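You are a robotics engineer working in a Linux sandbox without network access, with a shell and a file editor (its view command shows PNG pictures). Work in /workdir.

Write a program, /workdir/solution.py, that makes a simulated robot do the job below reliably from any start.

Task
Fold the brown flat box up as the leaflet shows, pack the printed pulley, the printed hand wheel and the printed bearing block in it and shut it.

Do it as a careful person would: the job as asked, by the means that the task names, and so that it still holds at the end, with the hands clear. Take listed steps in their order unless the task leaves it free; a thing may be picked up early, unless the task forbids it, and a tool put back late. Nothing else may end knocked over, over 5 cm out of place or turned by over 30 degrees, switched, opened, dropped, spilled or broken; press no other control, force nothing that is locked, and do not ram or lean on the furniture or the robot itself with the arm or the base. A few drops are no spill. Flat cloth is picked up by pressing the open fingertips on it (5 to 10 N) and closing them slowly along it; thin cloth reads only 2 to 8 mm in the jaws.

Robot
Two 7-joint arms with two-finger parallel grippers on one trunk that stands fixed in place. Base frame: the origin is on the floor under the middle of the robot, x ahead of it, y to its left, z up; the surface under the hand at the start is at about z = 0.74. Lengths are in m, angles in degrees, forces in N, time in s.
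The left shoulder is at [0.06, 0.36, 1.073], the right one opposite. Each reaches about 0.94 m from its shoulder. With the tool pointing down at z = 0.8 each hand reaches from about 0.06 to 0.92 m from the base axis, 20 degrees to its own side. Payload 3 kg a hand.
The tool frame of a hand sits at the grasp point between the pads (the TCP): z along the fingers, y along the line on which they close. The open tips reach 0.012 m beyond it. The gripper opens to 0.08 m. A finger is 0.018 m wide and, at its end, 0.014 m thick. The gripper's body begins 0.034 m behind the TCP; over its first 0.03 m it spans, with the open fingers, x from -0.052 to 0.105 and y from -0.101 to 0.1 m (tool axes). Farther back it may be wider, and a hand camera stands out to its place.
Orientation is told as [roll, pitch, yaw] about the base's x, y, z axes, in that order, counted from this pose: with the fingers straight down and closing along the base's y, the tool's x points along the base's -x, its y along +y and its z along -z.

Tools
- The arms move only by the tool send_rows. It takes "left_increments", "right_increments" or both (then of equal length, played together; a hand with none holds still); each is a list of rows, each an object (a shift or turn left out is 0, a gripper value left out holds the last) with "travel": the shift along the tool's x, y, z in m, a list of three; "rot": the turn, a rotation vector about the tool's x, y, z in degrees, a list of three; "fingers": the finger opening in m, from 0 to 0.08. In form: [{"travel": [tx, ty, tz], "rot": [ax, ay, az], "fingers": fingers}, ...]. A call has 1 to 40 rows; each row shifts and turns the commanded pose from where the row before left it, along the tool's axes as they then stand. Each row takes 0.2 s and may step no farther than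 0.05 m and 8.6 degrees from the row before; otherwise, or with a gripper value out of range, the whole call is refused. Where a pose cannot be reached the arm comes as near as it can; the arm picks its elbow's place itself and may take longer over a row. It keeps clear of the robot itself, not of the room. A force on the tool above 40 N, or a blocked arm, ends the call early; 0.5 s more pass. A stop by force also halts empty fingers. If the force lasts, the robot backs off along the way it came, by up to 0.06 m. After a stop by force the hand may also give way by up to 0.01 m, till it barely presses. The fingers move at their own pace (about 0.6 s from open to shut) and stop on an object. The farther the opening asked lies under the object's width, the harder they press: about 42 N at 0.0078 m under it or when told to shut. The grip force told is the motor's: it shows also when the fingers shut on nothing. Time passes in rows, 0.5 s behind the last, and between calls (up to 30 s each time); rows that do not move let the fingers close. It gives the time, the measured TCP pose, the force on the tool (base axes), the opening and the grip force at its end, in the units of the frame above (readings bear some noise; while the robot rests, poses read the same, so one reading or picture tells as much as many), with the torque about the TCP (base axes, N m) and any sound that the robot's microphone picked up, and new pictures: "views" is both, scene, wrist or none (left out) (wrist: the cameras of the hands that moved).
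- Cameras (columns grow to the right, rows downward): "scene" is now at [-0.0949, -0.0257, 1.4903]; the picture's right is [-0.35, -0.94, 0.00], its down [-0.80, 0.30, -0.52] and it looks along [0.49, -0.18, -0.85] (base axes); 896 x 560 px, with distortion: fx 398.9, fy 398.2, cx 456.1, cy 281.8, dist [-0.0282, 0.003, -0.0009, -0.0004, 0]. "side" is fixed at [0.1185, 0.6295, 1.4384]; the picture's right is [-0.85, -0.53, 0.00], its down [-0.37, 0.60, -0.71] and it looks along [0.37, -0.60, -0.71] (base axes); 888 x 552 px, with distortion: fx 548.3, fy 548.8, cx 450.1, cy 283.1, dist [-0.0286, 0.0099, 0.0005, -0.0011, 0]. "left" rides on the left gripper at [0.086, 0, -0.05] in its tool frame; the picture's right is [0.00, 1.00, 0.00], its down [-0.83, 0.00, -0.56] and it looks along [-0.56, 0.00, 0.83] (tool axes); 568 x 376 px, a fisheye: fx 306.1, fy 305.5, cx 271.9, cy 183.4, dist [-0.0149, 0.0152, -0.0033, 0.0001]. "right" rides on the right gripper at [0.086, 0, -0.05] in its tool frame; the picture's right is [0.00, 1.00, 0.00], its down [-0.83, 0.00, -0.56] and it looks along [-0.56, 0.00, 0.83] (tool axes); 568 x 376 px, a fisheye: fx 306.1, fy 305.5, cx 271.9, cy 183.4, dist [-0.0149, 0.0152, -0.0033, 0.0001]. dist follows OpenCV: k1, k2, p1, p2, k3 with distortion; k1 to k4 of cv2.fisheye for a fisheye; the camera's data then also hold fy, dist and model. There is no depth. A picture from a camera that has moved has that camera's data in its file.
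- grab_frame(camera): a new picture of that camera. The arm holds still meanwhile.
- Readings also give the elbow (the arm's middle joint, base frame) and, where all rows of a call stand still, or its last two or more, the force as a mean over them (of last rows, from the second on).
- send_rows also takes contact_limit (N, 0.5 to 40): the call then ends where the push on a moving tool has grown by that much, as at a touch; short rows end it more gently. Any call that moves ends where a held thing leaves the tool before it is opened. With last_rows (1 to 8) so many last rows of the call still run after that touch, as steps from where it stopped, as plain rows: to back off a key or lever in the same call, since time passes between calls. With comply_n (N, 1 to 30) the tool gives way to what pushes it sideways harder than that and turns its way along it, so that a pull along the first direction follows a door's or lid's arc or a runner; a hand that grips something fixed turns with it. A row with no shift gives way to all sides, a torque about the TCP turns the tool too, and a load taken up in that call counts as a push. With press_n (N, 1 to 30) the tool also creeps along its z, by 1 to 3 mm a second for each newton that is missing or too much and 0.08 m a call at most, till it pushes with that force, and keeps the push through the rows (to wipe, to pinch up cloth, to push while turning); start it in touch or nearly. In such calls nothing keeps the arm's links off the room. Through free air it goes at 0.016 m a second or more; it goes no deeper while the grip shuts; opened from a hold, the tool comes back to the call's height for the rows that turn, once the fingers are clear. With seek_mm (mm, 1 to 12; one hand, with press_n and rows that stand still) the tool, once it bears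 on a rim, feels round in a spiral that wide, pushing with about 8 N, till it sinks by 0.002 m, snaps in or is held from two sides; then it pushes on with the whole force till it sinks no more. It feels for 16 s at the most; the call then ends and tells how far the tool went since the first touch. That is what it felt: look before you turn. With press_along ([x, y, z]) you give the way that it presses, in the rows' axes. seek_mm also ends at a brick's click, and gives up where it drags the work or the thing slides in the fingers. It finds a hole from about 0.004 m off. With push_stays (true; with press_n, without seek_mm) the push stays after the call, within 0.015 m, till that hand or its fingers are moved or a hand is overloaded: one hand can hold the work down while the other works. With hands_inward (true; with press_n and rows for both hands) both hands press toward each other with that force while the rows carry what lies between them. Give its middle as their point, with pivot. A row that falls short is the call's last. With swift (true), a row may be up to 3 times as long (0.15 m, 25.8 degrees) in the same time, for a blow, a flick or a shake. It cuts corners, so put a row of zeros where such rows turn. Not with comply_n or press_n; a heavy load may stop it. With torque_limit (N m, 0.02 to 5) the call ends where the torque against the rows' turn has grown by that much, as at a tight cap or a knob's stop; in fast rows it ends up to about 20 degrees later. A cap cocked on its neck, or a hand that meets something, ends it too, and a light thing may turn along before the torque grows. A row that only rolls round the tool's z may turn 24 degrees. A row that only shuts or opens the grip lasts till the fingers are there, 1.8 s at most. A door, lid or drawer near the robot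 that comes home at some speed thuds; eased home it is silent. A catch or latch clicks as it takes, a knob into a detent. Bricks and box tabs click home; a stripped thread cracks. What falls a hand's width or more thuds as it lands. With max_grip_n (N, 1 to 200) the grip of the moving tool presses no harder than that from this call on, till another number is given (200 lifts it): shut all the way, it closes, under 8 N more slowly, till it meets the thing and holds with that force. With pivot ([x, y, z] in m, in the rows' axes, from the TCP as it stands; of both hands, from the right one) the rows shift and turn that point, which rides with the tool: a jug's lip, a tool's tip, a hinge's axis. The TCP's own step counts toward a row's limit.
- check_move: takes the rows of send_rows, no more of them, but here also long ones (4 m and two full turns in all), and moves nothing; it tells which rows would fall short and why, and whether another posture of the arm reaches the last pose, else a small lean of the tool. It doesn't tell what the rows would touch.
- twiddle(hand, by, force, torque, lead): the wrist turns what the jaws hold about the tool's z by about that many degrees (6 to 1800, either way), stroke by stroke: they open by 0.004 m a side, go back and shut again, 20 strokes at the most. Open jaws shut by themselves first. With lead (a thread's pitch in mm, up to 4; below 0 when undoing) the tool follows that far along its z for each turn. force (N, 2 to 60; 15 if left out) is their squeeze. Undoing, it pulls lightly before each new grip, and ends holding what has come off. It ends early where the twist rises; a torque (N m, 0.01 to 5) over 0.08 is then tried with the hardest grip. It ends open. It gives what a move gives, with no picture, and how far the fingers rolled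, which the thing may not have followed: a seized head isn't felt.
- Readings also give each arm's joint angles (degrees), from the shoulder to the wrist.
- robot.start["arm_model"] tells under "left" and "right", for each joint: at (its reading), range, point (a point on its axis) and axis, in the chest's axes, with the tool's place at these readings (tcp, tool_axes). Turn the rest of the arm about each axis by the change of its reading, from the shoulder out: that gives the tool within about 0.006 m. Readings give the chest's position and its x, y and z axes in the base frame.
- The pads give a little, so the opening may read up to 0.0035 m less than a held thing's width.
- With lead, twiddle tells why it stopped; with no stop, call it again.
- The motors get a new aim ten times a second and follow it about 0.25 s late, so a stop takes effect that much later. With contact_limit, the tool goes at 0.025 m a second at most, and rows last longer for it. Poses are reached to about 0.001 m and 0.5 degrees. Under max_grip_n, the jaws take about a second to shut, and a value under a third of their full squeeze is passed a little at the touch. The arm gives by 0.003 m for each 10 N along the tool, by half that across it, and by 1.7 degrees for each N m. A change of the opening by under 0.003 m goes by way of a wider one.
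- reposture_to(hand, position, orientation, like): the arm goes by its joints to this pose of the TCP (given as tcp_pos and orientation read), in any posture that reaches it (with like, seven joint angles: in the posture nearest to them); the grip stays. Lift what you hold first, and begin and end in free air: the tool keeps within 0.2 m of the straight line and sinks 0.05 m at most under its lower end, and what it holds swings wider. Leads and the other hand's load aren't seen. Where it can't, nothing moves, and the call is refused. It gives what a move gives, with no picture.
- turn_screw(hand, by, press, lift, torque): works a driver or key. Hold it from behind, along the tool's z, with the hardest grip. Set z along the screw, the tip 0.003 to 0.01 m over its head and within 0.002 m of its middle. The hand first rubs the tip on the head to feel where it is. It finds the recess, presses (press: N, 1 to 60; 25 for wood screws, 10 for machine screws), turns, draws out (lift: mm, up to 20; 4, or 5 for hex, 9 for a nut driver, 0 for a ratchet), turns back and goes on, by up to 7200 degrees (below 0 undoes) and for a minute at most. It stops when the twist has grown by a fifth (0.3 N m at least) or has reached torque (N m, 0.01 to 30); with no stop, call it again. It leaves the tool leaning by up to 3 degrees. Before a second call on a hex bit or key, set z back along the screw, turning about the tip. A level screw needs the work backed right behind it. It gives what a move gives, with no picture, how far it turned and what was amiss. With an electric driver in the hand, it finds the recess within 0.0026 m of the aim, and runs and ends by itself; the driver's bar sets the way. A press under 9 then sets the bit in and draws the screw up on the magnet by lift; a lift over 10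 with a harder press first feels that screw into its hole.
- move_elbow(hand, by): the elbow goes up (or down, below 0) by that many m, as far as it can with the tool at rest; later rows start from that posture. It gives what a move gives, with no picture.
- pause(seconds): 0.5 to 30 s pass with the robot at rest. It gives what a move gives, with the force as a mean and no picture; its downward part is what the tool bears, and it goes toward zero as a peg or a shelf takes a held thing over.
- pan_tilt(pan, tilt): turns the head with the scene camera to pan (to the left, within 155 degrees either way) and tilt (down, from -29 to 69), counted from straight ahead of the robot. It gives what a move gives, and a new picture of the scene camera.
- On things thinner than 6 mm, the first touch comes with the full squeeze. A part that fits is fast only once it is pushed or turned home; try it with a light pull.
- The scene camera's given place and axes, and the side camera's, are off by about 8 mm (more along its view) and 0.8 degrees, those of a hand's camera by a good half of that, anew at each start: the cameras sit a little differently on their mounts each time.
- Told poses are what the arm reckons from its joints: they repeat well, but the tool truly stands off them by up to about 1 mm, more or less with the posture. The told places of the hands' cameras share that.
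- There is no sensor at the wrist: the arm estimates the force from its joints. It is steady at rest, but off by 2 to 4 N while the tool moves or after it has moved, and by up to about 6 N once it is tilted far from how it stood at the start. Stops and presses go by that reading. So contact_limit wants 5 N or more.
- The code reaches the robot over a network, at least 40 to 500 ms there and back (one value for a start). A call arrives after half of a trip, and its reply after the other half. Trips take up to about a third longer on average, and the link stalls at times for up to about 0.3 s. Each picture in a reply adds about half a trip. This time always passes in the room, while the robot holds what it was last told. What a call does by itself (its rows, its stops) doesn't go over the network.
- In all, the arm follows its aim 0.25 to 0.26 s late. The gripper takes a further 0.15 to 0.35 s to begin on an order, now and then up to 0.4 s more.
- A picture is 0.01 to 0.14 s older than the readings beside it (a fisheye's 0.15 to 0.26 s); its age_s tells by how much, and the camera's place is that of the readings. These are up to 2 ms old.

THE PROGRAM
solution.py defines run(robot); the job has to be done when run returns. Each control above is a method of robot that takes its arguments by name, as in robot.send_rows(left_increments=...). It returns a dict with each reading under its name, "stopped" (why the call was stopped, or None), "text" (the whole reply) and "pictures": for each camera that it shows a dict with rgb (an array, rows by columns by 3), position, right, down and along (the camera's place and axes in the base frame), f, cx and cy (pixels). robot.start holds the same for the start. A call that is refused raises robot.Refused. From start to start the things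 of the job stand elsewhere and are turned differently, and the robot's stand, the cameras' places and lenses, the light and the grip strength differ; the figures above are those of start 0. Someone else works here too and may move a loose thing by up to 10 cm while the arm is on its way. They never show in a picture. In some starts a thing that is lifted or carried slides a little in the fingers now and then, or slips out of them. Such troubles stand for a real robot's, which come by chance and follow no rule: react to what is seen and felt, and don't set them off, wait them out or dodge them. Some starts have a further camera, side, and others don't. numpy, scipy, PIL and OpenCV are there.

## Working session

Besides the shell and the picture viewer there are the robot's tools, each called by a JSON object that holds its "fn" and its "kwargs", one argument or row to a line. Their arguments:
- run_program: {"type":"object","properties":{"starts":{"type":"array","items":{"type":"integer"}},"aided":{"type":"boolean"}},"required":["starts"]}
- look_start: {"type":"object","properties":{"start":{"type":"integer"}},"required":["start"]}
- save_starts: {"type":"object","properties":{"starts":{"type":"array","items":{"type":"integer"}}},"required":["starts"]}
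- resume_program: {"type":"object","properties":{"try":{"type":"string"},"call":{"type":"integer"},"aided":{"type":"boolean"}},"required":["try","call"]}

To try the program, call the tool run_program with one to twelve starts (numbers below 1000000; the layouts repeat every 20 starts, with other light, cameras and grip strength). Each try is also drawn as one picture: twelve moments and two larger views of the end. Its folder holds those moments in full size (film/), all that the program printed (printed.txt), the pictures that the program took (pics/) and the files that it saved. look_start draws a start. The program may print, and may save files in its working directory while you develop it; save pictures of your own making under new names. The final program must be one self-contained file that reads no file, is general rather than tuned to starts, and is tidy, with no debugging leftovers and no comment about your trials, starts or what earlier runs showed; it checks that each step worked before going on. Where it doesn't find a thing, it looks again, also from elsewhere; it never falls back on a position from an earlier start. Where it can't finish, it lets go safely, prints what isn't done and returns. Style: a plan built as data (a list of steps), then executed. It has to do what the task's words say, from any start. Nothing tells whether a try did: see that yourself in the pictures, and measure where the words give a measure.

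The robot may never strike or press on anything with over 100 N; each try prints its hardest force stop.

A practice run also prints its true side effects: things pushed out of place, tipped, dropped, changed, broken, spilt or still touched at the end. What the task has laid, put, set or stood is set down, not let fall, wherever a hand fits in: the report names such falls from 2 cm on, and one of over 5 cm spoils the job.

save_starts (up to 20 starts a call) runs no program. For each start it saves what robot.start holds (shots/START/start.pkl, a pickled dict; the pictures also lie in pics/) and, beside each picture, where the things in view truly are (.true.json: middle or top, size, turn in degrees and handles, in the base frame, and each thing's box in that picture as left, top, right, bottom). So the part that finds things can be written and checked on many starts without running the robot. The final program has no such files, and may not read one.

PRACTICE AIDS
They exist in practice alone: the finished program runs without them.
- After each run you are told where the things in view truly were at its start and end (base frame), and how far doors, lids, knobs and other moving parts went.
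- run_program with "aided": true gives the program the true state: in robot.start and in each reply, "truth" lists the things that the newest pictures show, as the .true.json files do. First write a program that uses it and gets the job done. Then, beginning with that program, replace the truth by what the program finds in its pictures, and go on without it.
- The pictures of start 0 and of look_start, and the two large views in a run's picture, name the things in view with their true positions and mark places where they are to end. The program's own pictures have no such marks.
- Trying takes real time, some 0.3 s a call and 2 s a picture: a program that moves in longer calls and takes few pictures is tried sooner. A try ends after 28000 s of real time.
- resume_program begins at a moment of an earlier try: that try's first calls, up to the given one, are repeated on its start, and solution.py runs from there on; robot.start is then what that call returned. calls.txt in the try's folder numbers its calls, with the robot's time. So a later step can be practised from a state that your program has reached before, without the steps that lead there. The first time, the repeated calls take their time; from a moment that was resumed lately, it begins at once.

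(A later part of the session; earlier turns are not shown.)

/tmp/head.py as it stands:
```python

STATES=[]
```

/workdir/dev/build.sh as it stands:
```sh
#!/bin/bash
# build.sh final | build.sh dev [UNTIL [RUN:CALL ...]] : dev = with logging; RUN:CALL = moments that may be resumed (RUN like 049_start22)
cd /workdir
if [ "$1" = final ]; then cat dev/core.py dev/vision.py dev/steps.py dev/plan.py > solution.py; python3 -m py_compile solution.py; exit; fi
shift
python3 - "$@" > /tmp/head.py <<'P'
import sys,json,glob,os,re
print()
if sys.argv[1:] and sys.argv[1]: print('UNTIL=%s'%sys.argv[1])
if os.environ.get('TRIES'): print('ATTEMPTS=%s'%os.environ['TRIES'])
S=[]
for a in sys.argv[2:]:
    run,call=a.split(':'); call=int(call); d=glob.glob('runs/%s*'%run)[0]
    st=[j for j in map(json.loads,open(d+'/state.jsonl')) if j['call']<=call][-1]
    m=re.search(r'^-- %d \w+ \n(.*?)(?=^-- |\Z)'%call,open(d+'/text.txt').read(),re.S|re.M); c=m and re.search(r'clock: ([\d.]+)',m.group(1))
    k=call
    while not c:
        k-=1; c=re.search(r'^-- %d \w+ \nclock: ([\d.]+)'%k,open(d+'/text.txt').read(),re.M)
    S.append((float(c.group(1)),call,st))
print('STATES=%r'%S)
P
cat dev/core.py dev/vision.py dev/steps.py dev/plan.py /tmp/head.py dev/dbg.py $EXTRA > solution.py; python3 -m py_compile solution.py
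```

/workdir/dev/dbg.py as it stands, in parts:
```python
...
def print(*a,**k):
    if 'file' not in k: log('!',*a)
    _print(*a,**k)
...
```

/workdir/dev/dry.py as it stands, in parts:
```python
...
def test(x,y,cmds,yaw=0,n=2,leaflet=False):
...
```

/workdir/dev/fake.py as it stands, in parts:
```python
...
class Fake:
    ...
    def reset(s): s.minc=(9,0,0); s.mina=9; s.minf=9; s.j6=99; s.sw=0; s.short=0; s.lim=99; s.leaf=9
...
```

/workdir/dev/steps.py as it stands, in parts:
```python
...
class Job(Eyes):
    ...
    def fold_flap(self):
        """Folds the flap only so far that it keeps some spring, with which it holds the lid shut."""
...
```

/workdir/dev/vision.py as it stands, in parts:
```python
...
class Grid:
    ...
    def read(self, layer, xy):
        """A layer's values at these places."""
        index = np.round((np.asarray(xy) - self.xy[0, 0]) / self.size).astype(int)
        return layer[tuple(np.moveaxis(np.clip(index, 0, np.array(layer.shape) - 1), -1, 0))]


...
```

View /workdir/runs/058_start214/film.png

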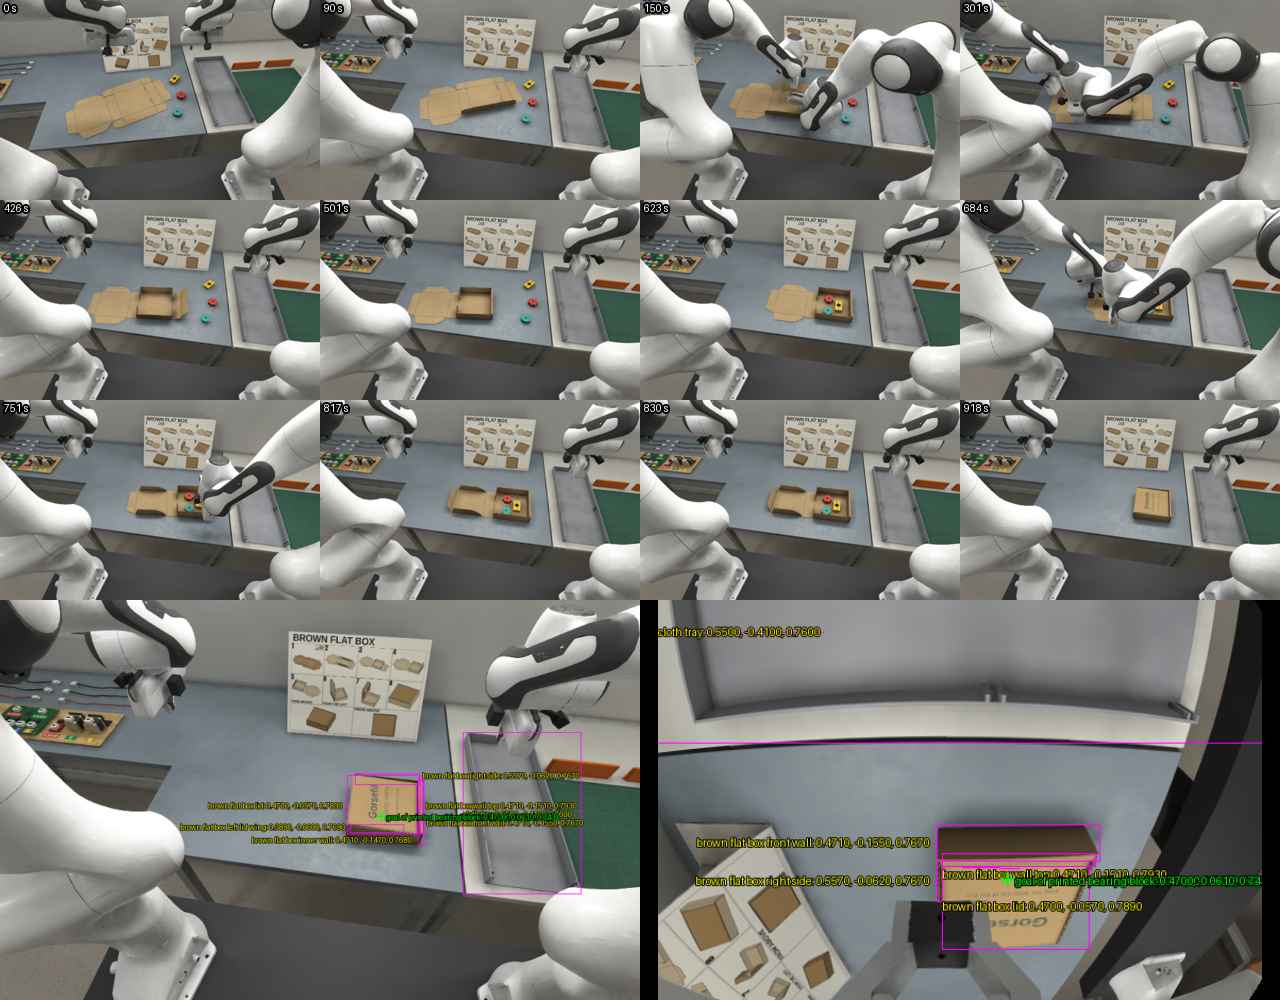

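```bash
cd /workdir && cat > /tmp/t_flap.py <<'P'
exec(open('/workdir/dev/dry.py').read())
from multiprocessing import Pool
def brief(f):
    o='f%3.0f s%2.0f j%2.0f w%3.0f'%(f.minf*1000,f.short*1000,f.lim,f.j6); f.reset(); return o
Fake.summary=brief
def one(a):
    x,y=a
    return '%.2f %.2f '%a+' | '.join(test(x,y,['j.angles["flap"]=0; j.fold_flap()'],yaw) for yaw in (-4,-2,0,2))
with Pool(2) as p:
    for r in p.map(one,[(x,y) for x in (.43,.44,.45,.46,.47,.49) for y in (-.07,-.03,0)]): print(r)
TRACE=True
test(.44,0,['j.angles["flap"]=0; j.fold_flap()'],0)
P
time OMP_NUM_THREADS=1 python3 /tmp/t_flap.py
```

```text
0.43 -0.07 f 48 s 0 j13 w 14 | f 46 s 0 j11 w  8 | f 38 s 0 j 9 w  6 | f 42 s 0 j 7 w  3
0.43 -0.03 f 33 s 0 j12 w 11 | f  8 s 0 j10 w  7 | f 28 s 0 j 8 w  6 | f 29 s 0 j 6 w  5
0.43 0.00 f 32 s 0 j12 w 10 | f  1 s 0 j10 w  7 | f 19 s 0 j 8 w  5 | f 19 s 0 j 6 w  5
0.44 -0.07 f 47 s 0 j14 w 15 | f 46 s 0 j12 w 11 | f 28 s 0 j10 w  8 | f 43 s 0 j 8 w  4
0.44 -0.03 f 50 s 0 j14 w 13 | f 49 s 0 j12 w 10 | f 18 s 0 j10 w  6 | f 32 s 0 j 8 w  6
0.44 0.00 f 22 s 0 j14 w 11 | f 51 s 0 j12 w  9 | f 10 s 0 j10 w  6 | f 23 s 0 j 8 w  5
0.45 -0.07 f 46 s 0 j16 w 14 | f 45 s 0 j14 w 16 | f 44 s 0 j12 w 10 | f 28 s 0 j10 w  6
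0.45 -0.03 f 49 s 0 j16 w 13 | f 37 s 0 j13 w 12 | f 47 s 0 j11 w  9 | f 27 s 0 j 9 w  6
0.45 0.00 f 51 s 0 j16 w 11 | f 28 s 0 j13 w 11 | f 49 s 0 j11 w  8 | f 19 s 0 j 9 w  6
0.46 -0.07 f 46 s 0 j18 w 14 | f 44 s 0 j15 w 14 | f 43 s 0 j13 w 14 | f 42 s 0 j11 w  9
0.46 -0.03 f 49 s 0 j18 w 13 | f 47 s 0 j15 w 13 | f 40 s 0 j13 w 12 | f 45 s 0 j11 w  8
0.46 0.00 f 50 s 0 j18 w 12 | f 49 s 0 j15 w 11 | f 33 s 0 j13 w 11 | f 41 s 0 j11 w  8
0.47 -0.07 f 45 s 0 j20 w 14 | f 44 s 0 j17 w 14 | f 42 s 0 j15 w 15 | f 41 s 0 j13 w 12
0.47 -0.03 f 48 s 0 j19 w 13 | f 47 s 0 j17 w 13 | f 45 s 0 j14 w 13 | f 44 s 0 j12 w 11
0.47 0.00 f 50 s 0 j19 w 12 | f 49 s 0 j17 w 12 | f 47 s 0 j15 w 11 | f 44 s 0 j12 w 10
0.49 -0.07 f 44 s 0 j23 w 15 | f 42 s 0 j21 w 15 | f 41 s 0 j19 w 14 | f 40 s 0 j16 w 14
0.49 -0.03 f 47 s 0 j23 w 14 | f 45 s 0 j21 w 13 | f 44 s 0 j18 w 13 | f 43 s 0 j16 w 13
0.49 0.00 f 49 s 0 j23 w 14 | f 47 s 0 j21 w 13 | f 46 s 0 j18 w 12 | f 45 s 0 j16 w 12
approach:769     f 63 s 0 j10 w 12 (np.int64(39), np.int64(87)) r[ 33  50  24  93 -24  38 -23] l[-51   8  42 163 -25  12  14]
pin:6            f 54 s 0 j45 w 36 (np.int64(43), np.int64(34)) r[ 34  54  22  92 -25  36 -22]
feel_floor:7     f 55 s 0 j14 w  7 (np.int64(39), np.int64(87)) l[-28  21  16 156 -58   7  44]
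feel_rim:8       f 70 s 0 j17 w  6 (np.int64(39), np.int64(87)) l[-29  22  14 156 -59   6  43]
lift_panel:680   f 49 s 0 j15 w  6 (np.int64(39), np.int64(89)) l[-36  17  25 159 -48   9  35]
lift_panel:684   f 58 s 0 j15 w  9 (np.int64(39), np.int64(89)) l[-38  17  24 159 -49   9  33]
fold_flap:1180   f 63 s 0 j10 w 13 (np.int64(43), np.int64(34)) l[-47  20  34 154 -49  14 -56]
feel_rim:8       f 81 s 0 j22 w 12 (np.int64(34), np.int64(34)) l[-39  25  25 151 -60  12 -47]
sweep_panel:708  f 75 s 0 j18 w 12 (np.int64(93), np.int64(65)) l[-67  33  53 156 -34  12 -74]
sweep_panel:713  f 79 s 0 j18 w 12 (np.int64(93), np.int64(65)) l[-67  33  53 156 -34  12 -74]
sweep_panel:714  f 79 s 0 j18 w 12 (np.int64(93), np.int64(65)) l[-48  18  36 155 -46  15 -59]
rest:600         f 10 s 0 j14 w 17 (np.int64(27), np.int64(37)) l[-113  -11   96  133   15   47 -117] r[-15  -1  22 136   1  45 -84]
real	0m13.032s
user	0m23.587s
sys	0m0.221s
```

```bash
cd /workdir && dev/build.sh final && for f in core vision steps plan; do cp dev/$f.py dev/${f}_v8.py; done
```

```text
(no output)
```

{"fn": "run_program", "kwargs": {
  "starts": [220,221,222,225,226,232,233,236,237,223,227,240],
  "aided": false
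}}

```text
start 220: the program ran to its end; ended at 1144 s after 540 calls; force stops 0; side effects: none; picture: runs/059_start220/film.png
truly, at the start (base frame, m): brown flat box middle [0.352, 0.003, 0.741], turned 2.0 degrees; printed pulley middle [0.533, -0.24, 0.75], turned 66.0 degrees; brown flat box inside top [0.352, 0.004, 0.743], turned 2.0 degrees; printed hand wheel middle [0.552, -0.126, 0.75], turned -145.0 degrees; printed bearing block middle [0.328, -0.26, 0.75], turned 156.0 degrees; box leaflet middle [0.743, 0.057, 0.873], turned -101.0 degrees; cloth tray middle [0.5, -0.51, 0.76], turned -90.0 degrees; brown flat box inner wall middle [0.358, -0.172, 0.741], turned to 0.0 degrees (shut 90.0, open 0.0); brown flat box wall top middle [0.357, -0.143, 0.741], turned to -0.0 degrees (shut 90.0, open 0.0); brown flat box right side middle [0.464, 0.007, 0.741], turned to 0.0 degrees (shut 90.0, open 0.0); brown flat box front wall middle [0.356, -0.114, 0.741], turned to -0.0 degrees (shut 90.0, open 0.0); brown flat box right back ear middle [0.46, 0.123, 0.741], turned to 0.0 degrees (shut 90.0, open 0.0); brown flat box right front ear middle [0.468, -0.111, 0.741], turned to -0.0 degrees (shut 90.0, open 0.0); brown flat box left front ear middle [0.245, -0.119, 0.741], turned to -0.0 degrees (shut 90.0, open 0.0); brown flat box right lid wing middle [0.446, 0.239, 0.741], turned to 0.0 degrees (shut 90.0, open 0.0); brown flat box back wall middle [0.348, 0.12, 0.741], turned to -0.0 degrees (shut 90.0, open 0.0)
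truly, at the end (base frame, m): brown flat box middle [0.47, -0.077, 0.741], turned 0.0 degrees; printed pulley middle [0.429, -0.055, 0.753], turned 65.0 degrees; brown flat box inside top [0.47, -0.075, 0.743], turned 0.0 degrees; printed hand wheel middle [0.507, -0.052, 0.753], turned -147.0 degrees; printed bearing block middle [0.469, -0.108, 0.753], turned 179.0 degrees; brown flat box wall top middle [0.469, -0.165, 0.793], turned to 89.5 degrees (shut 90.0, open 0.0); brown flat box right front ear middle [0.526, -0.165, 0.767], turned to 89.6 degrees (shut 90.0, open 0.0); brown flat box front wall middle [0.469, -0.168, 0.767], turned to 89.4 degrees (shut 90.0, open 0.0); brown flat box inner wall middle [0.469, -0.161, 0.767], turned to 89.7 degrees (shut 90.0, open 0.0); brown flat box lid flap middle [0.469, -0.157, 0.765], turned to 85.7 degrees (shut 90.0, open 0.0); brown flat box left front ear middle [0.412, -0.165, 0.767], turned to 89.6 degrees (shut 90.0, open 0.0); brown flat box right side middle [0.556, -0.077, 0.767], turned to 89.6 degrees (shut 90.0, open 0.0); brown flat box right lid wing middle [0.551, -0.073, 0.769], turned to 92.0 degrees (shut 90.0, open 0.0); brown flat box lid middle [0.47, -0.07, 0.789], turned to 94.1 degrees (shut 90.0, open 0.0); cloth tray middle [0.5, -0.51, 0.76], turned -90.0 degrees; brown flat box left lid wing middle [0.389, -0.072, 0.769], turned to 93.3 degrees (shut 90.0, open 0.0)
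truly, parts that move: brown flat box inner wall turns from 90 (shut) to 0 (open) degrees: 0 at the start, -0.7 to 107.2 on the way, 89.7 at the end; brown flat box wall top turns from 90 (shut) to 0 (open) degrees: -0 at the start, -1 to 97.3 on the way, 89.5 at the end; brown flat box right side turns from 90 (shut) to 0 (open) degrees: 0 at the start, 0 to 139.5 on the way, 89.6 at the end; brown flat box front wall turns from 90 (shut) to 0 (open) degrees: -0 at the start, -0.1 to 90.6 on the way, 89.4 at the end; brown flat box right back ear turns from 90 (shut) to 0 (open) degrees: 0 at the start, -10.1 to 151.1 on the way, 89.8 at the end; brown flat box right front ear turns from 90 (shut) to 0 (open) degrees: -0 at the start, -10.2 to 151 on the way, 89.6 at the end; brown flat box left front ear turns from 90 (shut) to 0 (open) degrees: -0 at the start, -12.4 to 151.4 on the way, 89.6 at the end; brown flat box right lid wing turns from 90 (shut) to 0 (open) degrees: 0 at the start, 0 to 155.6 on the way, 92 at the end
The box is folded, packed and shut.

start 221: the program ran to its end; ended at 1063 s after 538 calls; force stops 0; side effects: none; picture: runs/059_start221/film.png
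truly, at the start (base frame, m): brown flat box middle [0.525, 0.082, 0.741], turned 32.0 degrees; printed pulley middle [0.72, -0.213, 0.75], turned 57.0 degrees; brown flat box inside top [0.524, 0.083, 0.743], turned 32.0 degrees; printed hand wheel middle [0.568, -0.245, 0.75], turned -73.0 degrees; printed bearing block middle [0.542, -0.161, 0.75], turned 73.0 degrees; cloth tray middle [0.65, -0.46, 0.76], turned -90.0 degrees; brown flat box left side middle [0.43, 0.022, 0.741], turned to 0.0 degrees (shut 90.0, open 0.0); brown flat box back wall middle [0.462, 0.181, 0.741], turned to -0.0 degrees (shut 90.0, open 0.0); brown flat box left back ear middle [0.367, 0.12, 0.741], turned to 0.0 degrees (shut 90.0, open 0.0); brown flat box front wall middle [0.588, -0.017, 0.741], turned to -0.0 degrees (shut 90.0, open 0.0); brown flat box right side middle [0.619, 0.142, 0.741], turned to -0.0 degrees (shut 90.0, open 0.0); brown flat box left front ear middle [0.493, -0.077, 0.741], turned to -0.0 degrees (shut 90.0, open 0.0); brown flat box wall top middle [0.603, -0.041, 0.741], turned to -0.0 degrees (shut 90.0, open 0.0); brown flat box inner wall middle [0.618, -0.065, 0.741], turned to -0.0 degrees (shut 90.0, open 0.0); brown flat box right back ear middle [0.556, 0.24, 0.741], turned to 0.0 degrees (shut 90.0, open 0.0); brown flat box right front ear middle [0.682, 0.043, 0.741], turned to -0.0 degrees (shut 90.0, open 0.0)
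truly, at the end (base frame, m): brown flat box middle [0.471, -0.073, 0.741], turned 0.0 degrees; printed pulley middle [0.429, -0.05, 0.753], turned 51.0 degrees; brown flat box inside top [0.471, -0.071, 0.743], turned 0.0 degrees; printed hand wheel middle [0.513, -0.049, 0.753], turned -64.0 degrees; printed bearing block middle [0.47, -0.106, 0.753], turned 0.0 degrees; brown flat box wall top middle [0.471, -0.162, 0.793], turned to 88.6 degrees (shut 90.0, open 0.0); brown flat box right front ear middle [0.528, -0.162, 0.767], turned to 89.6 degrees (shut 90.0, open 0.0); brown flat box front wall middle [0.471, -0.165, 0.767], turned to 89.4 degrees (shut 90.0, open 0.0); brown flat box inner wall middle [0.471, -0.158, 0.768], turned to 90.6 degrees (shut 90.0, open 0.0); brown flat box lid flap middle [0.471, -0.153, 0.765], turned to 85.6 degrees (shut 90.0, open 0.0); brown flat box left front ear middle [0.414, -0.161, 0.767], turned to 89.6 degrees (shut 90.0, open 0.0); cloth tray middle [0.65, -0.46, 0.76], turned -90.0 degrees; brown flat box right side middle [0.558, -0.073, 0.767], turned to 89.6 degrees (shut 90.0, open 0.0); brown flat box lid middle [0.471, -0.066, 0.789], turned to 94.2 degrees (shut 90.0, open 0.0); brown flat box right lid wing middle [0.552, -0.069, 0.769], turned to 92.6 degrees (shut 90.0, open 0.0); brown flat box left lid wing middle [0.39, -0.069, 0.769], turned to 92.5 degrees (shut 90.0, open 0.0)
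truly, parts that move: brown flat box left side turns from 90 (shut) to 0 (open) degrees: 0 at the start, 0 to 141.5 on the way, 89.2 at the end; brown flat box back wall turns from 90 (shut) to 0 (open) degrees: -0 at the start, -1.5 to 90.5 on the way, 88 at the end; brown flat box left back ear turns from 90 (shut) to 0 (open) degrees: 0 at the start, -14.2 to 150.3 on the way, 90 at the end; brown flat box front wall turns from 90 (shut) to 0 (open) degrees: -0 at the start, -0.1 to 90.6 on the way, 89.4 at the end; brown flat box right side turns from 90 (shut) to 0 (open) degrees: -0 at the start, -0 to 138.3 on the way, 89.6 at the end; brown flat box left front ear turns from 90 (shut) to 0 (open) degrees: -0 at the start, -14.3 to 151.3 on the way, 89.6 at the end; brown flat box wall top turns from 90 (shut) to 0 (open) degrees: -0 at the start, -1 to 98.3 on the way, 88.6 at the end; brown flat box inner wall turns from 90 (shut) to 0 (open) degrees: -0 at the start, -0.6 to 109.2 on the way, 90.6 at the end
The box is folded, packed and shut.

start 222: the program ran to its end; ended at 1005 s after 525 calls; force stops 0; side effects: none; picture: runs/059_start222/film.png
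truly, at the start (base frame, m): brown flat box middle [0.466, 0.125, 0.741], turned 25.0 degrees; printed pulley middle [0.415, -0.152, 0.75], turned 15.0 degrees; brown flat box inside top [0.465, 0.127, 0.743], turned 25.0 degrees; printed hand wheel middle [0.559, -0.13, 0.75], turned 149.0 degrees; printed bearing block middle [0.698, -0.115, 0.75], turned -3.0 degrees; brown flat box right side middle [0.568, 0.172, 0.741], turned to -0.0 degrees (shut 90.0, open 0.0); brown flat box right back ear middle [0.519, 0.278, 0.741], turned to 0.0 degrees (shut 90.0, open 0.0); box leaflet middle [0.841, 0.249, 0.873], turned -107.0 degrees; brown flat box back wall middle [0.417, 0.232, 0.741], turned to -0.0 degrees (shut 90.0, open 0.0); brown flat box right front ear middle [0.616, 0.065, 0.741], turned to -0.0 degrees (shut 90.0, open 0.0); brown flat box right lid wing middle [0.462, 0.379, 0.741], turned to 0.0 degrees (shut 90.0, open 0.0); brown flat box lid middle [0.37, 0.334, 0.741], turned to -0.0 degrees (shut 90.0, open 0.0); brown flat box front wall middle [0.514, 0.018, 0.741], turned to -0.0 degrees (shut 90.0, open 0.0); cloth tray middle [0.6, -0.36, 0.76], turned -90.0 degrees; brown flat box wall top middle [0.526, -0.008, 0.741], turned to -0.0 degrees (shut 90.0, open 0.0); brown flat box inner wall middle [0.538, -0.034, 0.741], turned to -0.0 degrees (shut 90.0, open 0.0)
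truly, at the end (base frame, m): brown flat box middle [0.468, -0.024, 0.741], turned 0.0 degrees; printed pulley middle [0.427, 0.002, 0.753], turned 9.0 degrees; brown flat box inside top [0.468, -0.022, 0.743], turned 0.0 degrees; printed hand wheel middle [0.506, 0.0, 0.753], turned 143.0 degrees; printed bearing block middle [0.464, -0.055, 0.753], turned -1.0 degrees; cloth tray middle [0.6, -0.36, 0.76], turned -90.0 degrees; brown flat box wall top middle [0.468, -0.112, 0.793], turned to 88.2 degrees (shut 90.0, open 0.0); brown flat box right front ear middle [0.525, -0.113, 0.767], turned to 89.6 degrees (shut 90.0, open 0.0); brown flat box front wall middle [0.468, -0.116, 0.767], turned to 89.4 degrees (shut 90.0, open 0.0); brown flat box inner wall middle [0.468, -0.109, 0.768], turned to 91.0 degrees (shut 90.0, open 0.0); brown flat box lid flap middle [0.468, -0.104, 0.766], turned to 85.7 degrees (shut 90.0, open 0.0); brown flat box left front ear middle [0.41, -0.112, 0.767], turned to 89.6 degrees (shut 90.0, open 0.0); brown flat box right side middle [0.555, -0.024, 0.767], turned to 89.5 degrees (shut 90.0, open 0.0); brown flat box right lid wing middle [0.549, -0.02, 0.77], turned to 92.9 degrees (shut 90.0, open 0.0); brown flat box lid middle [0.468, -0.017, 0.79], turned to 94.1 degrees (shut 90.0, open 0.0); brown flat box left lid wing middle [0.387, -0.019, 0.77], turned to 93.4 degrees (shut 90.0, open 0.0)
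truly, parts that move: brown flat box right side turns from 90 (shut) to 0 (open) degrees: -0 at the start, -0 to 138.5 on the way, 89.5 at the end; brown flat box right back ear turns from 90 (shut) to 0 (open) degrees: 0 at the start, -8.1 to 149.9 on the way, 89.7 at the end; brown flat box back wall turns from 90 (shut) to 0 (open) degrees: -0 at the start, -2.1 to 90.5 on the way, 87.8 at the end; brown flat box right front ear turns from 90 (shut) to 0 (open) degrees: -0 at the start, -8.1 to 150.9 on the way, 89.6 at the end; brown flat box right lid wing turns from 90 (shut) to 0 (open) degrees: 0 at the start, 0 to 157.3 on the way, 92.9 at the end; brown flat box lid turns from 90 (shut) to 0 (open) degrees: -0 at the start, -0.3 to 94.1 on the way, 94.1 at the end; brown flat box front wall turns from 90 (shut) to 0 (open) degrees: -0 at the start, -0.1 to 92.1 on the way, 89.4 at the end; brown flat box wall top turns from 90 (shut) to 0 (open) degrees: -0 at the start, -0.5 to 98.7 on the way, 88.2 at the end
The box is folded, packed and shut.

start 225: the program ran to its end; ended at 946 s after 513 calls; force stops 0; side effects: none; picture: runs/059_start225/film.png
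truly, at the start (base frame, m): brown flat box middle [0.555, 0.124, 0.741], turned 6.0 degrees; printed pulley middle [0.663, -0.203, 0.75], turned -30.0 degrees; brown flat box inside top [0.555, 0.126, 0.743], turned 6.0 degrees; printed hand wheel middle [0.558, -0.196, 0.75], turned 151.0 degrees; printed bearing block middle [0.431, -0.112, 0.75], turned -19.0 degrees; brown flat box back wall middle [0.544, 0.241, 0.741], turned to -0.0 degrees (shut 90.0, open 0.0); brown flat box left back ear middle [0.432, 0.229, 0.741], turned to 0.0 degrees (shut 90.0, open 0.0); brown flat box left side middle [0.443, 0.113, 0.741], turned to 0.0 degrees (shut 90.0, open 0.0); brown flat box lid middle [0.533, 0.352, 0.741], turned to 0.0 degrees (shut 90.0, open 0.0); brown flat box left lid wing middle [0.431, 0.346, 0.741], turned to 0.0 degrees (shut 90.0, open 0.0); brown flat box right back ear middle [0.655, 0.251, 0.741], turned to 0.0 degrees (shut 90.0, open 0.0); brown flat box right side middle [0.667, 0.135, 0.741], turned to 0.0 degrees (shut 90.0, open 0.0); brown flat box front wall middle [0.567, 0.007, 0.741], turned to -0.0 degrees (shut 90.0, open 0.0); brown flat box inner wall middle [0.572, -0.05, 0.741], turned to 0.0 degrees (shut 90.0, open 0.0); brown flat box left front ear middle [0.455, -0.004, 0.741], turned to -0.0 degrees (shut 90.0, open 0.0); brown flat box right lid wing middle [0.634, 0.366, 0.741], turned to 0.0 degrees (shut 90.0, open 0.0)
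truly, at the end (base frame, m): brown flat box middle [0.47, -0.074, 0.741], turned 0.0 degrees; printed pulley middle [0.427, -0.05, 0.753], turned -38.0 degrees; brown flat box inside top [0.47, -0.072, 0.743], turned 0.0 degrees; printed hand wheel middle [0.508, -0.049, 0.753], turned 143.0 degrees; printed bearing block middle [0.469, -0.105, 0.753], turned -1.0 degrees; brown flat box wall top middle [0.47, -0.163, 0.793], turned to 88.5 degrees (shut 90.0, open 0.0); brown flat box right front ear middle [0.527, -0.163, 0.767], turned to 89.6 degrees (shut 90.0, open 0.0); brown flat box front wall middle [0.47, -0.166, 0.767], turned to 89.4 degrees (shut 90.0, open 0.0); brown flat box inner wall middle [0.47, -0.159, 0.768], turned to 90.7 degrees (shut 90.0, open 0.0); brown flat box lid flap middle [0.47, -0.154, 0.765], turned to 85.7 degrees (shut 90.0, open 0.0); brown flat box left front ear middle [0.413, -0.162, 0.767], turned to 89.6 degrees (shut 90.0, open 0.0); cloth tray middle [0.65, -0.46, 0.76], turned -90.0 degrees; brown flat box right side middle [0.557, -0.074, 0.767], turned to 89.6 degrees (shut 90.0, open 0.0); brown flat box lid middle [0.47, -0.067, 0.789], turned to 94.1 degrees (shut 90.0, open 0.0); brown flat box right lid wing middle [0.551, -0.07, 0.769], turned to 93.0 degrees (shut 90.0, open 0.0); brown flat box left lid wing middle [0.389, -0.07, 0.769], turned to 92.6 degrees (shut 90.0, open 0.0)
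truly, parts that move: brown flat box back wall turns from 90 (shut) to 0 (open) degrees: -0 at the start, -2.8 to 90.5 on the way, 88.1 at the end; brown flat box left back ear turns from 90 (shut) to 0 (open) degrees: 0 at the start, -12.3 to 149.3 on the way, 89.5 at the end; brown flat box left side turns from 90 (shut) to 0 (open) degrees: 0 at the start, 0 to 140.6 on the way, 89.5 at the end; brown flat box lid turns from 90 (shut) to 0 (open) degrees: 0 at the start, -1 to 94.1 on the way, 94.1 at the end; brown flat box left lid wing turns from 90 (shut) to 0 (open) degrees: 0 at the start, -0.8 to 156.8 on the way, 92.6 at the end; brown flat box right back ear turns from 90 (shut) to 0 (open) degrees: 0 at the start, -11.3 to 149.7 on the way, 90.1 at the end; brown flat box right side turns from 90 (shut) to 0 (open) degrees: 0 at the start, 0 to 140.1 on the way, 89.6 at the end; brown flat box front wall turns from 90 (shut) to 0 (open) degrees: -0 at the start, -0 to 90.6 on the way, 89.4 at the end
The box is folded, packed and shut.

start 226: the program ran to its end; ended at 1087 s after 526 calls; force stops 1, the hardest at 40 N; side effects: none; picture: runs/059_start226/film.png
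truly, at the start (base frame, m): brown flat box middle [0.473, 0.158, 0.741], turned 23.0 degrees; printed pulley middle [0.465, -0.104, 0.75], turned -101.0 degrees; brown flat box inside top [0.472, 0.16, 0.743], turned 23.0 degrees; printed hand wheel middle [0.62, -0.118, 0.75], turned -46.0 degrees; printed bearing block middle [0.377, -0.167, 0.75], turned -99.0 degrees; box leaflet middle [0.747, 0.258, 0.873], turned -84.0 degrees; brown flat box right side middle [0.576, 0.202, 0.741], turned to 0.0 degrees (shut 90.0, open 0.0); brown flat box right back ear middle [0.531, 0.309, 0.741], turned to 0.0 degrees (shut 90.0, open 0.0); brown flat box back wall middle [0.428, 0.267, 0.741], turned to -0.0 degrees (shut 90.0, open 0.0); brown flat box right front ear middle [0.622, 0.093, 0.741], turned to -0.0 degrees (shut 90.0, open 0.0); brown flat box front wall middle [0.518, 0.05, 0.741], turned to -0.0 degrees (shut 90.0, open 0.0); brown flat box right lid wing middle [0.477, 0.412, 0.741], turned to 0.0 degrees (shut 90.0, open 0.0); brown flat box lid middle [0.384, 0.37, 0.741], turned to 0.0 degrees (shut 90.0, open 0.0); brown flat box wall top middle [0.53, 0.024, 0.741], turned to -0.0 degrees (shut 90.0, open 0.0); brown flat box left side middle [0.37, 0.115, 0.741], turned to 0.0 degrees (shut 90.0, open 0.0); brown flat box left back ear middle [0.324, 0.223, 0.741], turned to 0.0 degrees (shut 90.0, open 0.0)
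truly, at the end (base frame, m): brown flat box middle [0.469, -0.074, 0.741], turned 0.0 degrees; printed pulley middle [0.427, -0.051, 0.753], turned -105.0 degrees; brown flat box inside top [0.469, -0.073, 0.743], turned 0.0 degrees; printed hand wheel middle [0.506, -0.049, 0.753], turned -49.0 degrees; printed bearing block middle [0.468, -0.105, 0.753], turned -180.0 degrees; brown flat box wall top middle [0.469, -0.163, 0.793], turned to 88.5 degrees (shut 90.0, open 0.0); brown flat box right front ear middle [0.526, -0.163, 0.767], turned to 89.6 degrees (shut 90.0, open 0.0); cloth tray middle [0.55, -0.41, 0.76], turned -90.0 degrees; brown flat box front wall middle [0.469, -0.166, 0.767], turned to 89.4 degrees (shut 90.0, open 0.0); brown flat box inner wall middle [0.469, -0.159, 0.768], turned to 90.7 degrees (shut 90.0, open 0.0); brown flat box lid flap middle [0.469, -0.155, 0.765], turned to 86.0 degrees (shut 90.0, open 0.0); brown flat box left front ear middle [0.412, -0.163, 0.767], turned to 89.6 degrees (shut 90.0, open 0.0); brown flat box right side middle [0.556, -0.075, 0.767], turned to 89.6 degrees (shut 90.0, open 0.0); brown flat box right lid wing middle [0.55, -0.071, 0.769], turned to 93.3 degrees (shut 90.0, open 0.0); brown flat box lid middle [0.469, -0.068, 0.789], turned to 93.9 degrees (shut 90.0, open 0.0); box leaflet middle [0.747, 0.258, 0.873], turned -84.0 degrees
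truly, parts that move: brown flat box right side turns from 90 (shut) to 0 (open) degrees: 0 at the start, 0 to 141.5 on the way, 89.6 at the end; brown flat box right back ear turns from 90 (shut) to 0 (open) degrees: 0 at the start, -14.3 to 149.7 on the way, 90.2 at the end; brown flat box back wall turns from 90 (shut) to 0 (open) degrees: -0 at the start, -2 to 90.5 on the way, 88.3 at the end; brown flat box right front ear turns from 90 (shut) to 0 (open) degrees: -0 at the start, -14.3 to 151.6 on the way, 89.6 at the end; brown flat box front wall turns from 90 (shut) to 0 (open) degrees: -0 at the start, -0 to 90.6 on the way, 89.4 at the end; brown flat box right lid wing turns from 90 (shut) to 0 (open) degrees: 0 at the start, 0 to 157.9 on the way, 93.3 at the end; brown flat box lid turns from 90 (shut) to 0 (open) degrees: 0 at the start, -0.3 to 93.9 on the way, 93.9 at the end; brown flat box wall top turns from 90 (shut) to 0 (open) degrees: -0 at the start, -1 to 98.4 on the way, 88.5 at the end
The box is folded, packed and shut.

start 232: the program ran to its end; ended at 1017 s after 524 calls; force stops 0; side effects: none; picture: runs/059_start232/film.png
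truly, at the start (base frame, m): brown flat box middle [0.413, 0.177, 0.741], turned 12.0 degrees; printed pulley middle [0.363, -0.192, 0.75], turned -153.0 degrees; brown flat box inside top [0.413, 0.178, 0.743], turned 12.0 degrees; printed hand wheel middle [0.459, -0.192, 0.75], turned -171.0 degrees; printed bearing block middle [0.547, -0.089, 0.75], turned -57.0 degrees; cloth tray middle [0.55, -0.41, 0.76], turned -90.0 degrees; brown flat box right side middle [0.523, 0.199, 0.741], turned to 0.0 degrees (shut 90.0, open 0.0); brown flat box right front ear middle [0.547, 0.084, 0.741], turned to -0.0 degrees (shut 90.0, open 0.0); brown flat box right back ear middle [0.499, 0.314, 0.741], turned to 0.0 degrees (shut 90.0, open 0.0); brown flat box front wall middle [0.437, 0.062, 0.741], turned to -0.0 degrees (shut 90.0, open 0.0); brown flat box back wall middle [0.389, 0.291, 0.741], turned to -0.0 degrees (shut 90.0, open 0.0); brown flat box wall top middle [0.443, 0.033, 0.741], turned to -0.0 degrees (shut 90.0, open 0.0); brown flat box left side middle [0.303, 0.154, 0.741], turned to -0.0 degrees (shut 90.0, open 0.0); brown flat box inner wall middle [0.448, 0.006, 0.741], turned to 0.0 degrees (shut 90.0, open 0.0); brown flat box left front ear middle [0.327, 0.039, 0.741], turned to -0.0 degrees (shut 90.0, open 0.0); brown flat box left back ear middle [0.28, 0.268, 0.741], turned to 0.0 degrees (shut 90.0, open 0.0)
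truly, at the end (base frame, m): brown flat box middle [0.469, -0.074, 0.741], turned 0.0 degrees; printed pulley middle [0.427, -0.049, 0.753], turned -155.0 degrees; brown flat box inside top [0.469, -0.072, 0.743], turned 0.0 degrees; printed hand wheel middle [0.507, -0.05, 0.753], turned -173.0 degrees; printed bearing block middle [0.465, -0.105, 0.753], turned -1.0 degrees; brown flat box wall top middle [0.468, -0.162, 0.793], turned to 88.4 degrees (shut 90.0, open 0.0); brown flat box right front ear middle [0.526, -0.162, 0.767], turned to 89.6 degrees (shut 90.0, open 0.0); cloth tray middle [0.55, -0.41, 0.76], turned -90.0 degrees; brown flat box front wall middle [0.468, -0.166, 0.767], turned to 89.4 degrees (shut 90.0, open 0.0); brown flat box inner wall middle [0.469, -0.158, 0.768], turned to 90.8 degrees (shut 90.0, open 0.0); brown flat box lid flap middle [0.469, -0.154, 0.765], turned to 85.9 degrees (shut 90.0, open 0.0); brown flat box left front ear middle [0.411, -0.162, 0.767], turned to 89.6 degrees (shut 90.0, open 0.0); brown flat box right side middle [0.556, -0.074, 0.767], turned to 89.6 degrees (shut 90.0, open 0.0); brown flat box right lid wing middle [0.55, -0.07, 0.769], turned to 93.0 degrees (shut 90.0, open 0.0); brown flat box lid middle [0.469, -0.067, 0.789], turned to 94.0 degrees (shut 90.0, open 0.0); brown flat box left lid wing middle [0.388, -0.069, 0.769], turned to 92.7 degrees (shut 90.0, open 0.0)
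truly, parts that move: brown flat box right side turns from 90 (shut) to 0 (open) degrees: 0 at the start, 0 to 141.3 on the way, 89.6 at the end; brown flat box right front ear turns from 90 (shut) to 0 (open) degrees: -0 at the start, -14 to 151.1 on the way, 89.6 at the end; brown flat box right back ear turns from 90 (shut) to 0 (open) degrees: 0 at the start, -13.9 to 150.4 on the way, 90.2 at the end; brown flat box front wall turns from 90 (shut) to 0 (open) degrees: -0 at the start, -0.1 to 90.8 on the way, 89.4 at the end; brown flat box back wall turns from 90 (shut) to 0 (open) degrees: -0 at the start, -1.7 to 90.5 on the way, 88.2 at the end; brown flat box wall top turns from 90 (shut) to 0 (open) degrees: -0 at the start, -1 to 98 on the way, 88.4 at the end; brown flat box left side turns from 90 (shut) to 0 (open) degrees: -0 at the start, -0 to 140.7 on the way, 89.2 at the end; brown flat box inner wall turns from 90 (shut) to 0 (open) degrees: 0 at the start, -0.7 to 106.1 on the way, 90.8 at the end
The box is folded, packed and shut.

start 233: the program ran to its end; ended at 1001 s after 559 calls; force stops 0; side effects: none; picture: runs/059_start233/film.png
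truly, at the start (base frame, m): brown flat box middle [0.581, 0.018, 0.741], turned -14.0 degrees; printed pulley middle [0.43, -0.225, 0.75], turned -163.0 degrees; brown flat box inside top [0.581, 0.02, 0.743], turned -14.0 degrees; printed hand wheel middle [0.535, -0.248, 0.75], turned 37.0 degrees; printed bearing block middle [0.728, -0.228, 0.75], turned 48.0 degrees; brown flat box left back ear middle [0.5, 0.159, 0.741], turned to 0.0 degrees (shut 90.0, open 0.0); brown flat box left side middle [0.472, 0.045, 0.741], turned to 0.0 degrees (shut 90.0, open 0.0); brown flat box back wall middle [0.609, 0.132, 0.741], turned to -0.0 degrees (shut 90.0, open 0.0); brown flat box left lid wing middle [0.538, 0.269, 0.741], turned to 0.0 degrees (shut 90.0, open 0.0); brown flat box lid middle [0.636, 0.241, 0.741], turned to 0.0 degrees (shut 90.0, open 0.0); brown flat box left front ear middle [0.444, -0.069, 0.741], turned to -0.0 degrees (shut 90.0, open 0.0); brown flat box inner wall middle [0.539, -0.151, 0.741], turned to 0.0 degrees (shut 90.0, open 0.0); brown flat box front wall middle [0.552, -0.095, 0.741], turned to -0.0 degrees (shut 90.0, open 0.0); brown flat box right back ear middle [0.718, 0.105, 0.741], turned to 0.0 degrees (shut 90.0, open 0.0); brown flat box right side middle [0.69, -0.009, 0.741], turned to 0.0 degrees (shut 90.0, open 0.0); brown flat box wall top middle [0.546, -0.123, 0.741], turned to -0.0 degrees (shut 90.0, open 0.0)
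truly, at the end (base frame, m): brown flat box middle [0.471, -0.075, 0.741], turned 0.0 degrees; printed pulley middle [0.427, -0.049, 0.753], turned -167.0 degrees; brown flat box inside top [0.471, -0.074, 0.743], turned 0.0 degrees; printed hand wheel middle [0.509, -0.051, 0.753], turned 32.0 degrees; printed bearing block middle [0.466, -0.106, 0.753], turned 0.0 degrees; brown flat box wall top middle [0.471, -0.164, 0.793], turned to 89.2 degrees (shut 90.0, open 0.0); brown flat box right front ear middle [0.528, -0.164, 0.767], turned to 89.6 degrees (shut 90.0, open 0.0); brown flat box front wall middle [0.471, -0.167, 0.767], turned to 89.4 degrees (shut 90.0, open 0.0); brown flat box inner wall middle [0.471, -0.16, 0.767], turned to 90.0 degrees (shut 90.0, open 0.0); brown flat box lid flap middle [0.471, -0.155, 0.765], turned to 85.5 degrees (shut 90.0, open 0.0); brown flat box left front ear middle [0.414, -0.164, 0.766], turned to 89.6 degrees (shut 90.0, open 0.0); cloth tray middle [0.65, -0.46, 0.76], turned -90.0 degrees; brown flat box right side middle [0.557, -0.075, 0.767], turned to 89.6 degrees (shut 90.0, open 0.0); brown flat box lid middle [0.471, -0.068, 0.789], turned to 94.3 degrees (shut 90.0, open 0.0); brown flat box right lid wing middle [0.552, -0.071, 0.769], turned to 93.2 degrees (shut 90.0, open 0.0); brown flat box left lid wing middle [0.389, -0.071, 0.769], turned to 91.7 degrees (shut 90.0, open 0.0)
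truly, parts that move: brown flat box left back ear turns from 90 (shut) to 0 (open) degrees: 0 at the start, -13.2 to 151.4 on the way, 89.5 at the end; brown flat box left side turns from 90 (shut) to 0 (open) degrees: 0 at the start, 0 to 140.9 on the way, 91.4 at the end; brown flat box back wall turns from 90 (shut) to 0 (open) degrees: -0 at the start, -1.8 to 90.5 on the way, 87.7 at the end; brown flat box left lid wing turns from 90 (shut) to 0 (open) degrees: 0 at the start, -0.2 to 155.4 on the way, 91.7 at the end; brown flat box lid turns from 90 (shut) to 0 (open) degrees: 0 at the start, -0.9 to 94.3 on the way, 94.3 at the end; brown flat box left front ear turns from 90 (shut) to 0 (open) degrees: -0 at the start, -13.2 to 151.4 on the way, 89.6 at the end; brown flat box inner wall turns from 90 (shut) to 0 (open) degrees: 0 at the start, -3.6 to 107.9 on the way, 90 at the end; brown flat box front wall turns from 90 (shut) to 0 (open) degrees: -0 at the start, -0.1 to 91.4 on the way, 89.4 at the end
The box is folded, packed and shut.

start 236: the program ran to its end; ended at 1017 s after 516 calls; force stops 0; side effects: none; picture: runs/059_start236/film.png
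truly, at the start (base frame, m): brown flat box middle [0.441, 0.073, 0.741], turned -8.0 degrees; printed pulley middle [0.598, -0.199, 0.75], turned 79.0 degrees; brown flat box inside top [0.441, 0.075, 0.743], turned -8.0 degrees; printed hand wheel middle [0.49, -0.208, 0.75], turned 126.0 degrees; printed bearing block middle [0.356, -0.19, 0.75], turned 83.0 degrees; cloth tray middle [0.55, -0.46, 0.76], turned -90.0 degrees; brown flat box left side middle [0.33, 0.089, 0.741], turned to 0.0 degrees (shut 90.0, open 0.0); brown flat box front wall middle [0.424, -0.043, 0.741], turned to -0.0 degrees (shut 90.0, open 0.0); brown flat box left front ear middle [0.313, -0.027, 0.741], turned to -0.0 degrees (shut 90.0, open 0.0); brown flat box wall top middle [0.42, -0.072, 0.741], turned to -0.0 degrees (shut 90.0, open 0.0); brown flat box right side middle [0.552, 0.056, 0.741], turned to 0.0 degrees (shut 90.0, open 0.0); brown flat box back wall middle [0.458, 0.189, 0.741], turned to -0.0 degrees (shut 90.0, open 0.0); brown flat box inner wall middle [0.415, -0.1, 0.741], turned to 0.0 degrees (shut 90.0, open 0.0); brown flat box left back ear middle [0.348, 0.205, 0.741], turned to 0.0 degrees (shut 90.0, open 0.0); brown flat box right front ear middle [0.535, -0.06, 0.741], turned to -0.0 degrees (shut 90.0, open 0.0); brown flat box right back ear middle [0.569, 0.172, 0.741], turned to 0.0 degrees (shut 90.0, open 0.0)
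truly, at the end (base frame, m): brown flat box middle [0.47, -0.072, 0.741], turned 0.0 degrees; printed pulley middle [0.429, -0.046, 0.753], turned 73.0 degrees; brown flat box inside top [0.47, -0.07, 0.743], turned 0.0 degrees; printed hand wheel middle [0.508, -0.046, 0.753], turned 104.0 degrees; printed bearing block middle [0.467, -0.103, 0.753], turned 0.0 degrees; brown flat box wall top middle [0.469, -0.16, 0.793], turned to 88.6 degrees (shut 90.0, open 0.0); brown flat box right front ear middle [0.527, -0.161, 0.767], turned to 89.6 degrees (shut 90.0, open 0.0); brown flat box front wall middle [0.469, -0.164, 0.767], turned to 89.4 degrees (shut 90.0, open 0.0); brown flat box inner wall middle [0.469, -0.157, 0.768], turned to 90.6 degrees (shut 90.0, open 0.0); brown flat box lid flap middle [0.469, -0.152, 0.766], turned to 85.9 degrees (shut 90.0, open 0.0); cloth tray middle [0.55, -0.46, 0.76], turned -90.0 degrees; brown flat box left front ear middle [0.412, -0.16, 0.767], turned to 89.6 degrees (shut 90.0, open 0.0); brown flat box right side middle [0.557, -0.073, 0.767], turned to 89.5 degrees (shut 90.0, open 0.0); brown flat box right lid wing middle [0.551, -0.068, 0.77], turned to 93.5 degrees (shut 90.0, open 0.0); brown flat box lid middle [0.47, -0.065, 0.79], turned to 94.0 degrees (shut 90.0, open 0.0); brown flat box left lid wing middle [0.389, -0.067, 0.769], turned to 93.2 degrees (shut 90.0, open 0.0)
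truly, parts that move: brown flat box left side turns from 90 (shut) to 0 (open) degrees: 0 at the start, 0 to 142.1 on the way, 89.1 at the end; brown flat box front wall turns from 90 (shut) to 0 (open) degrees: -0 at the start, -0 to 91 on the way, 89.4 at the end; brown flat box left front ear turns from 90 (shut) to 0 (open) degrees: -0 at the start, -16.7 to 151.3 on the way, 89.6 at the end; brown flat box wall top turns from 90 (shut) to 0 (open) degrees: -0 at the start, -1 to 98.3 on the way, 88.6 at the end; brown flat box right side turns from 90 (shut) to 0 (open) degrees: 0 at the start, 0 to 139.1 on the way, 89.5 at the end; brown flat box back wall turns from 90 (shut) to 0 (open) degrees: -0 at the start, -1.4 to 90.5 on the way, 88 at the end; brown flat box inner wall turns from 90 (shut) to 0 (open) degrees: 0 at the start, -0.6 to 107.7 on the way, 90.6 at the end; brown flat box left back ear turns from 90 (shut) to 0 (open) degrees: 0 at the start, -16.7 to 150.6 on the way, 89.6 at the end
The box is folded, packed and shut.

start 237: the program ran to its end; ended at 1207 s after 536 calls; force stops 2, the hardest at 42 N; side effects: none; picture: runs/059_start237/film.png
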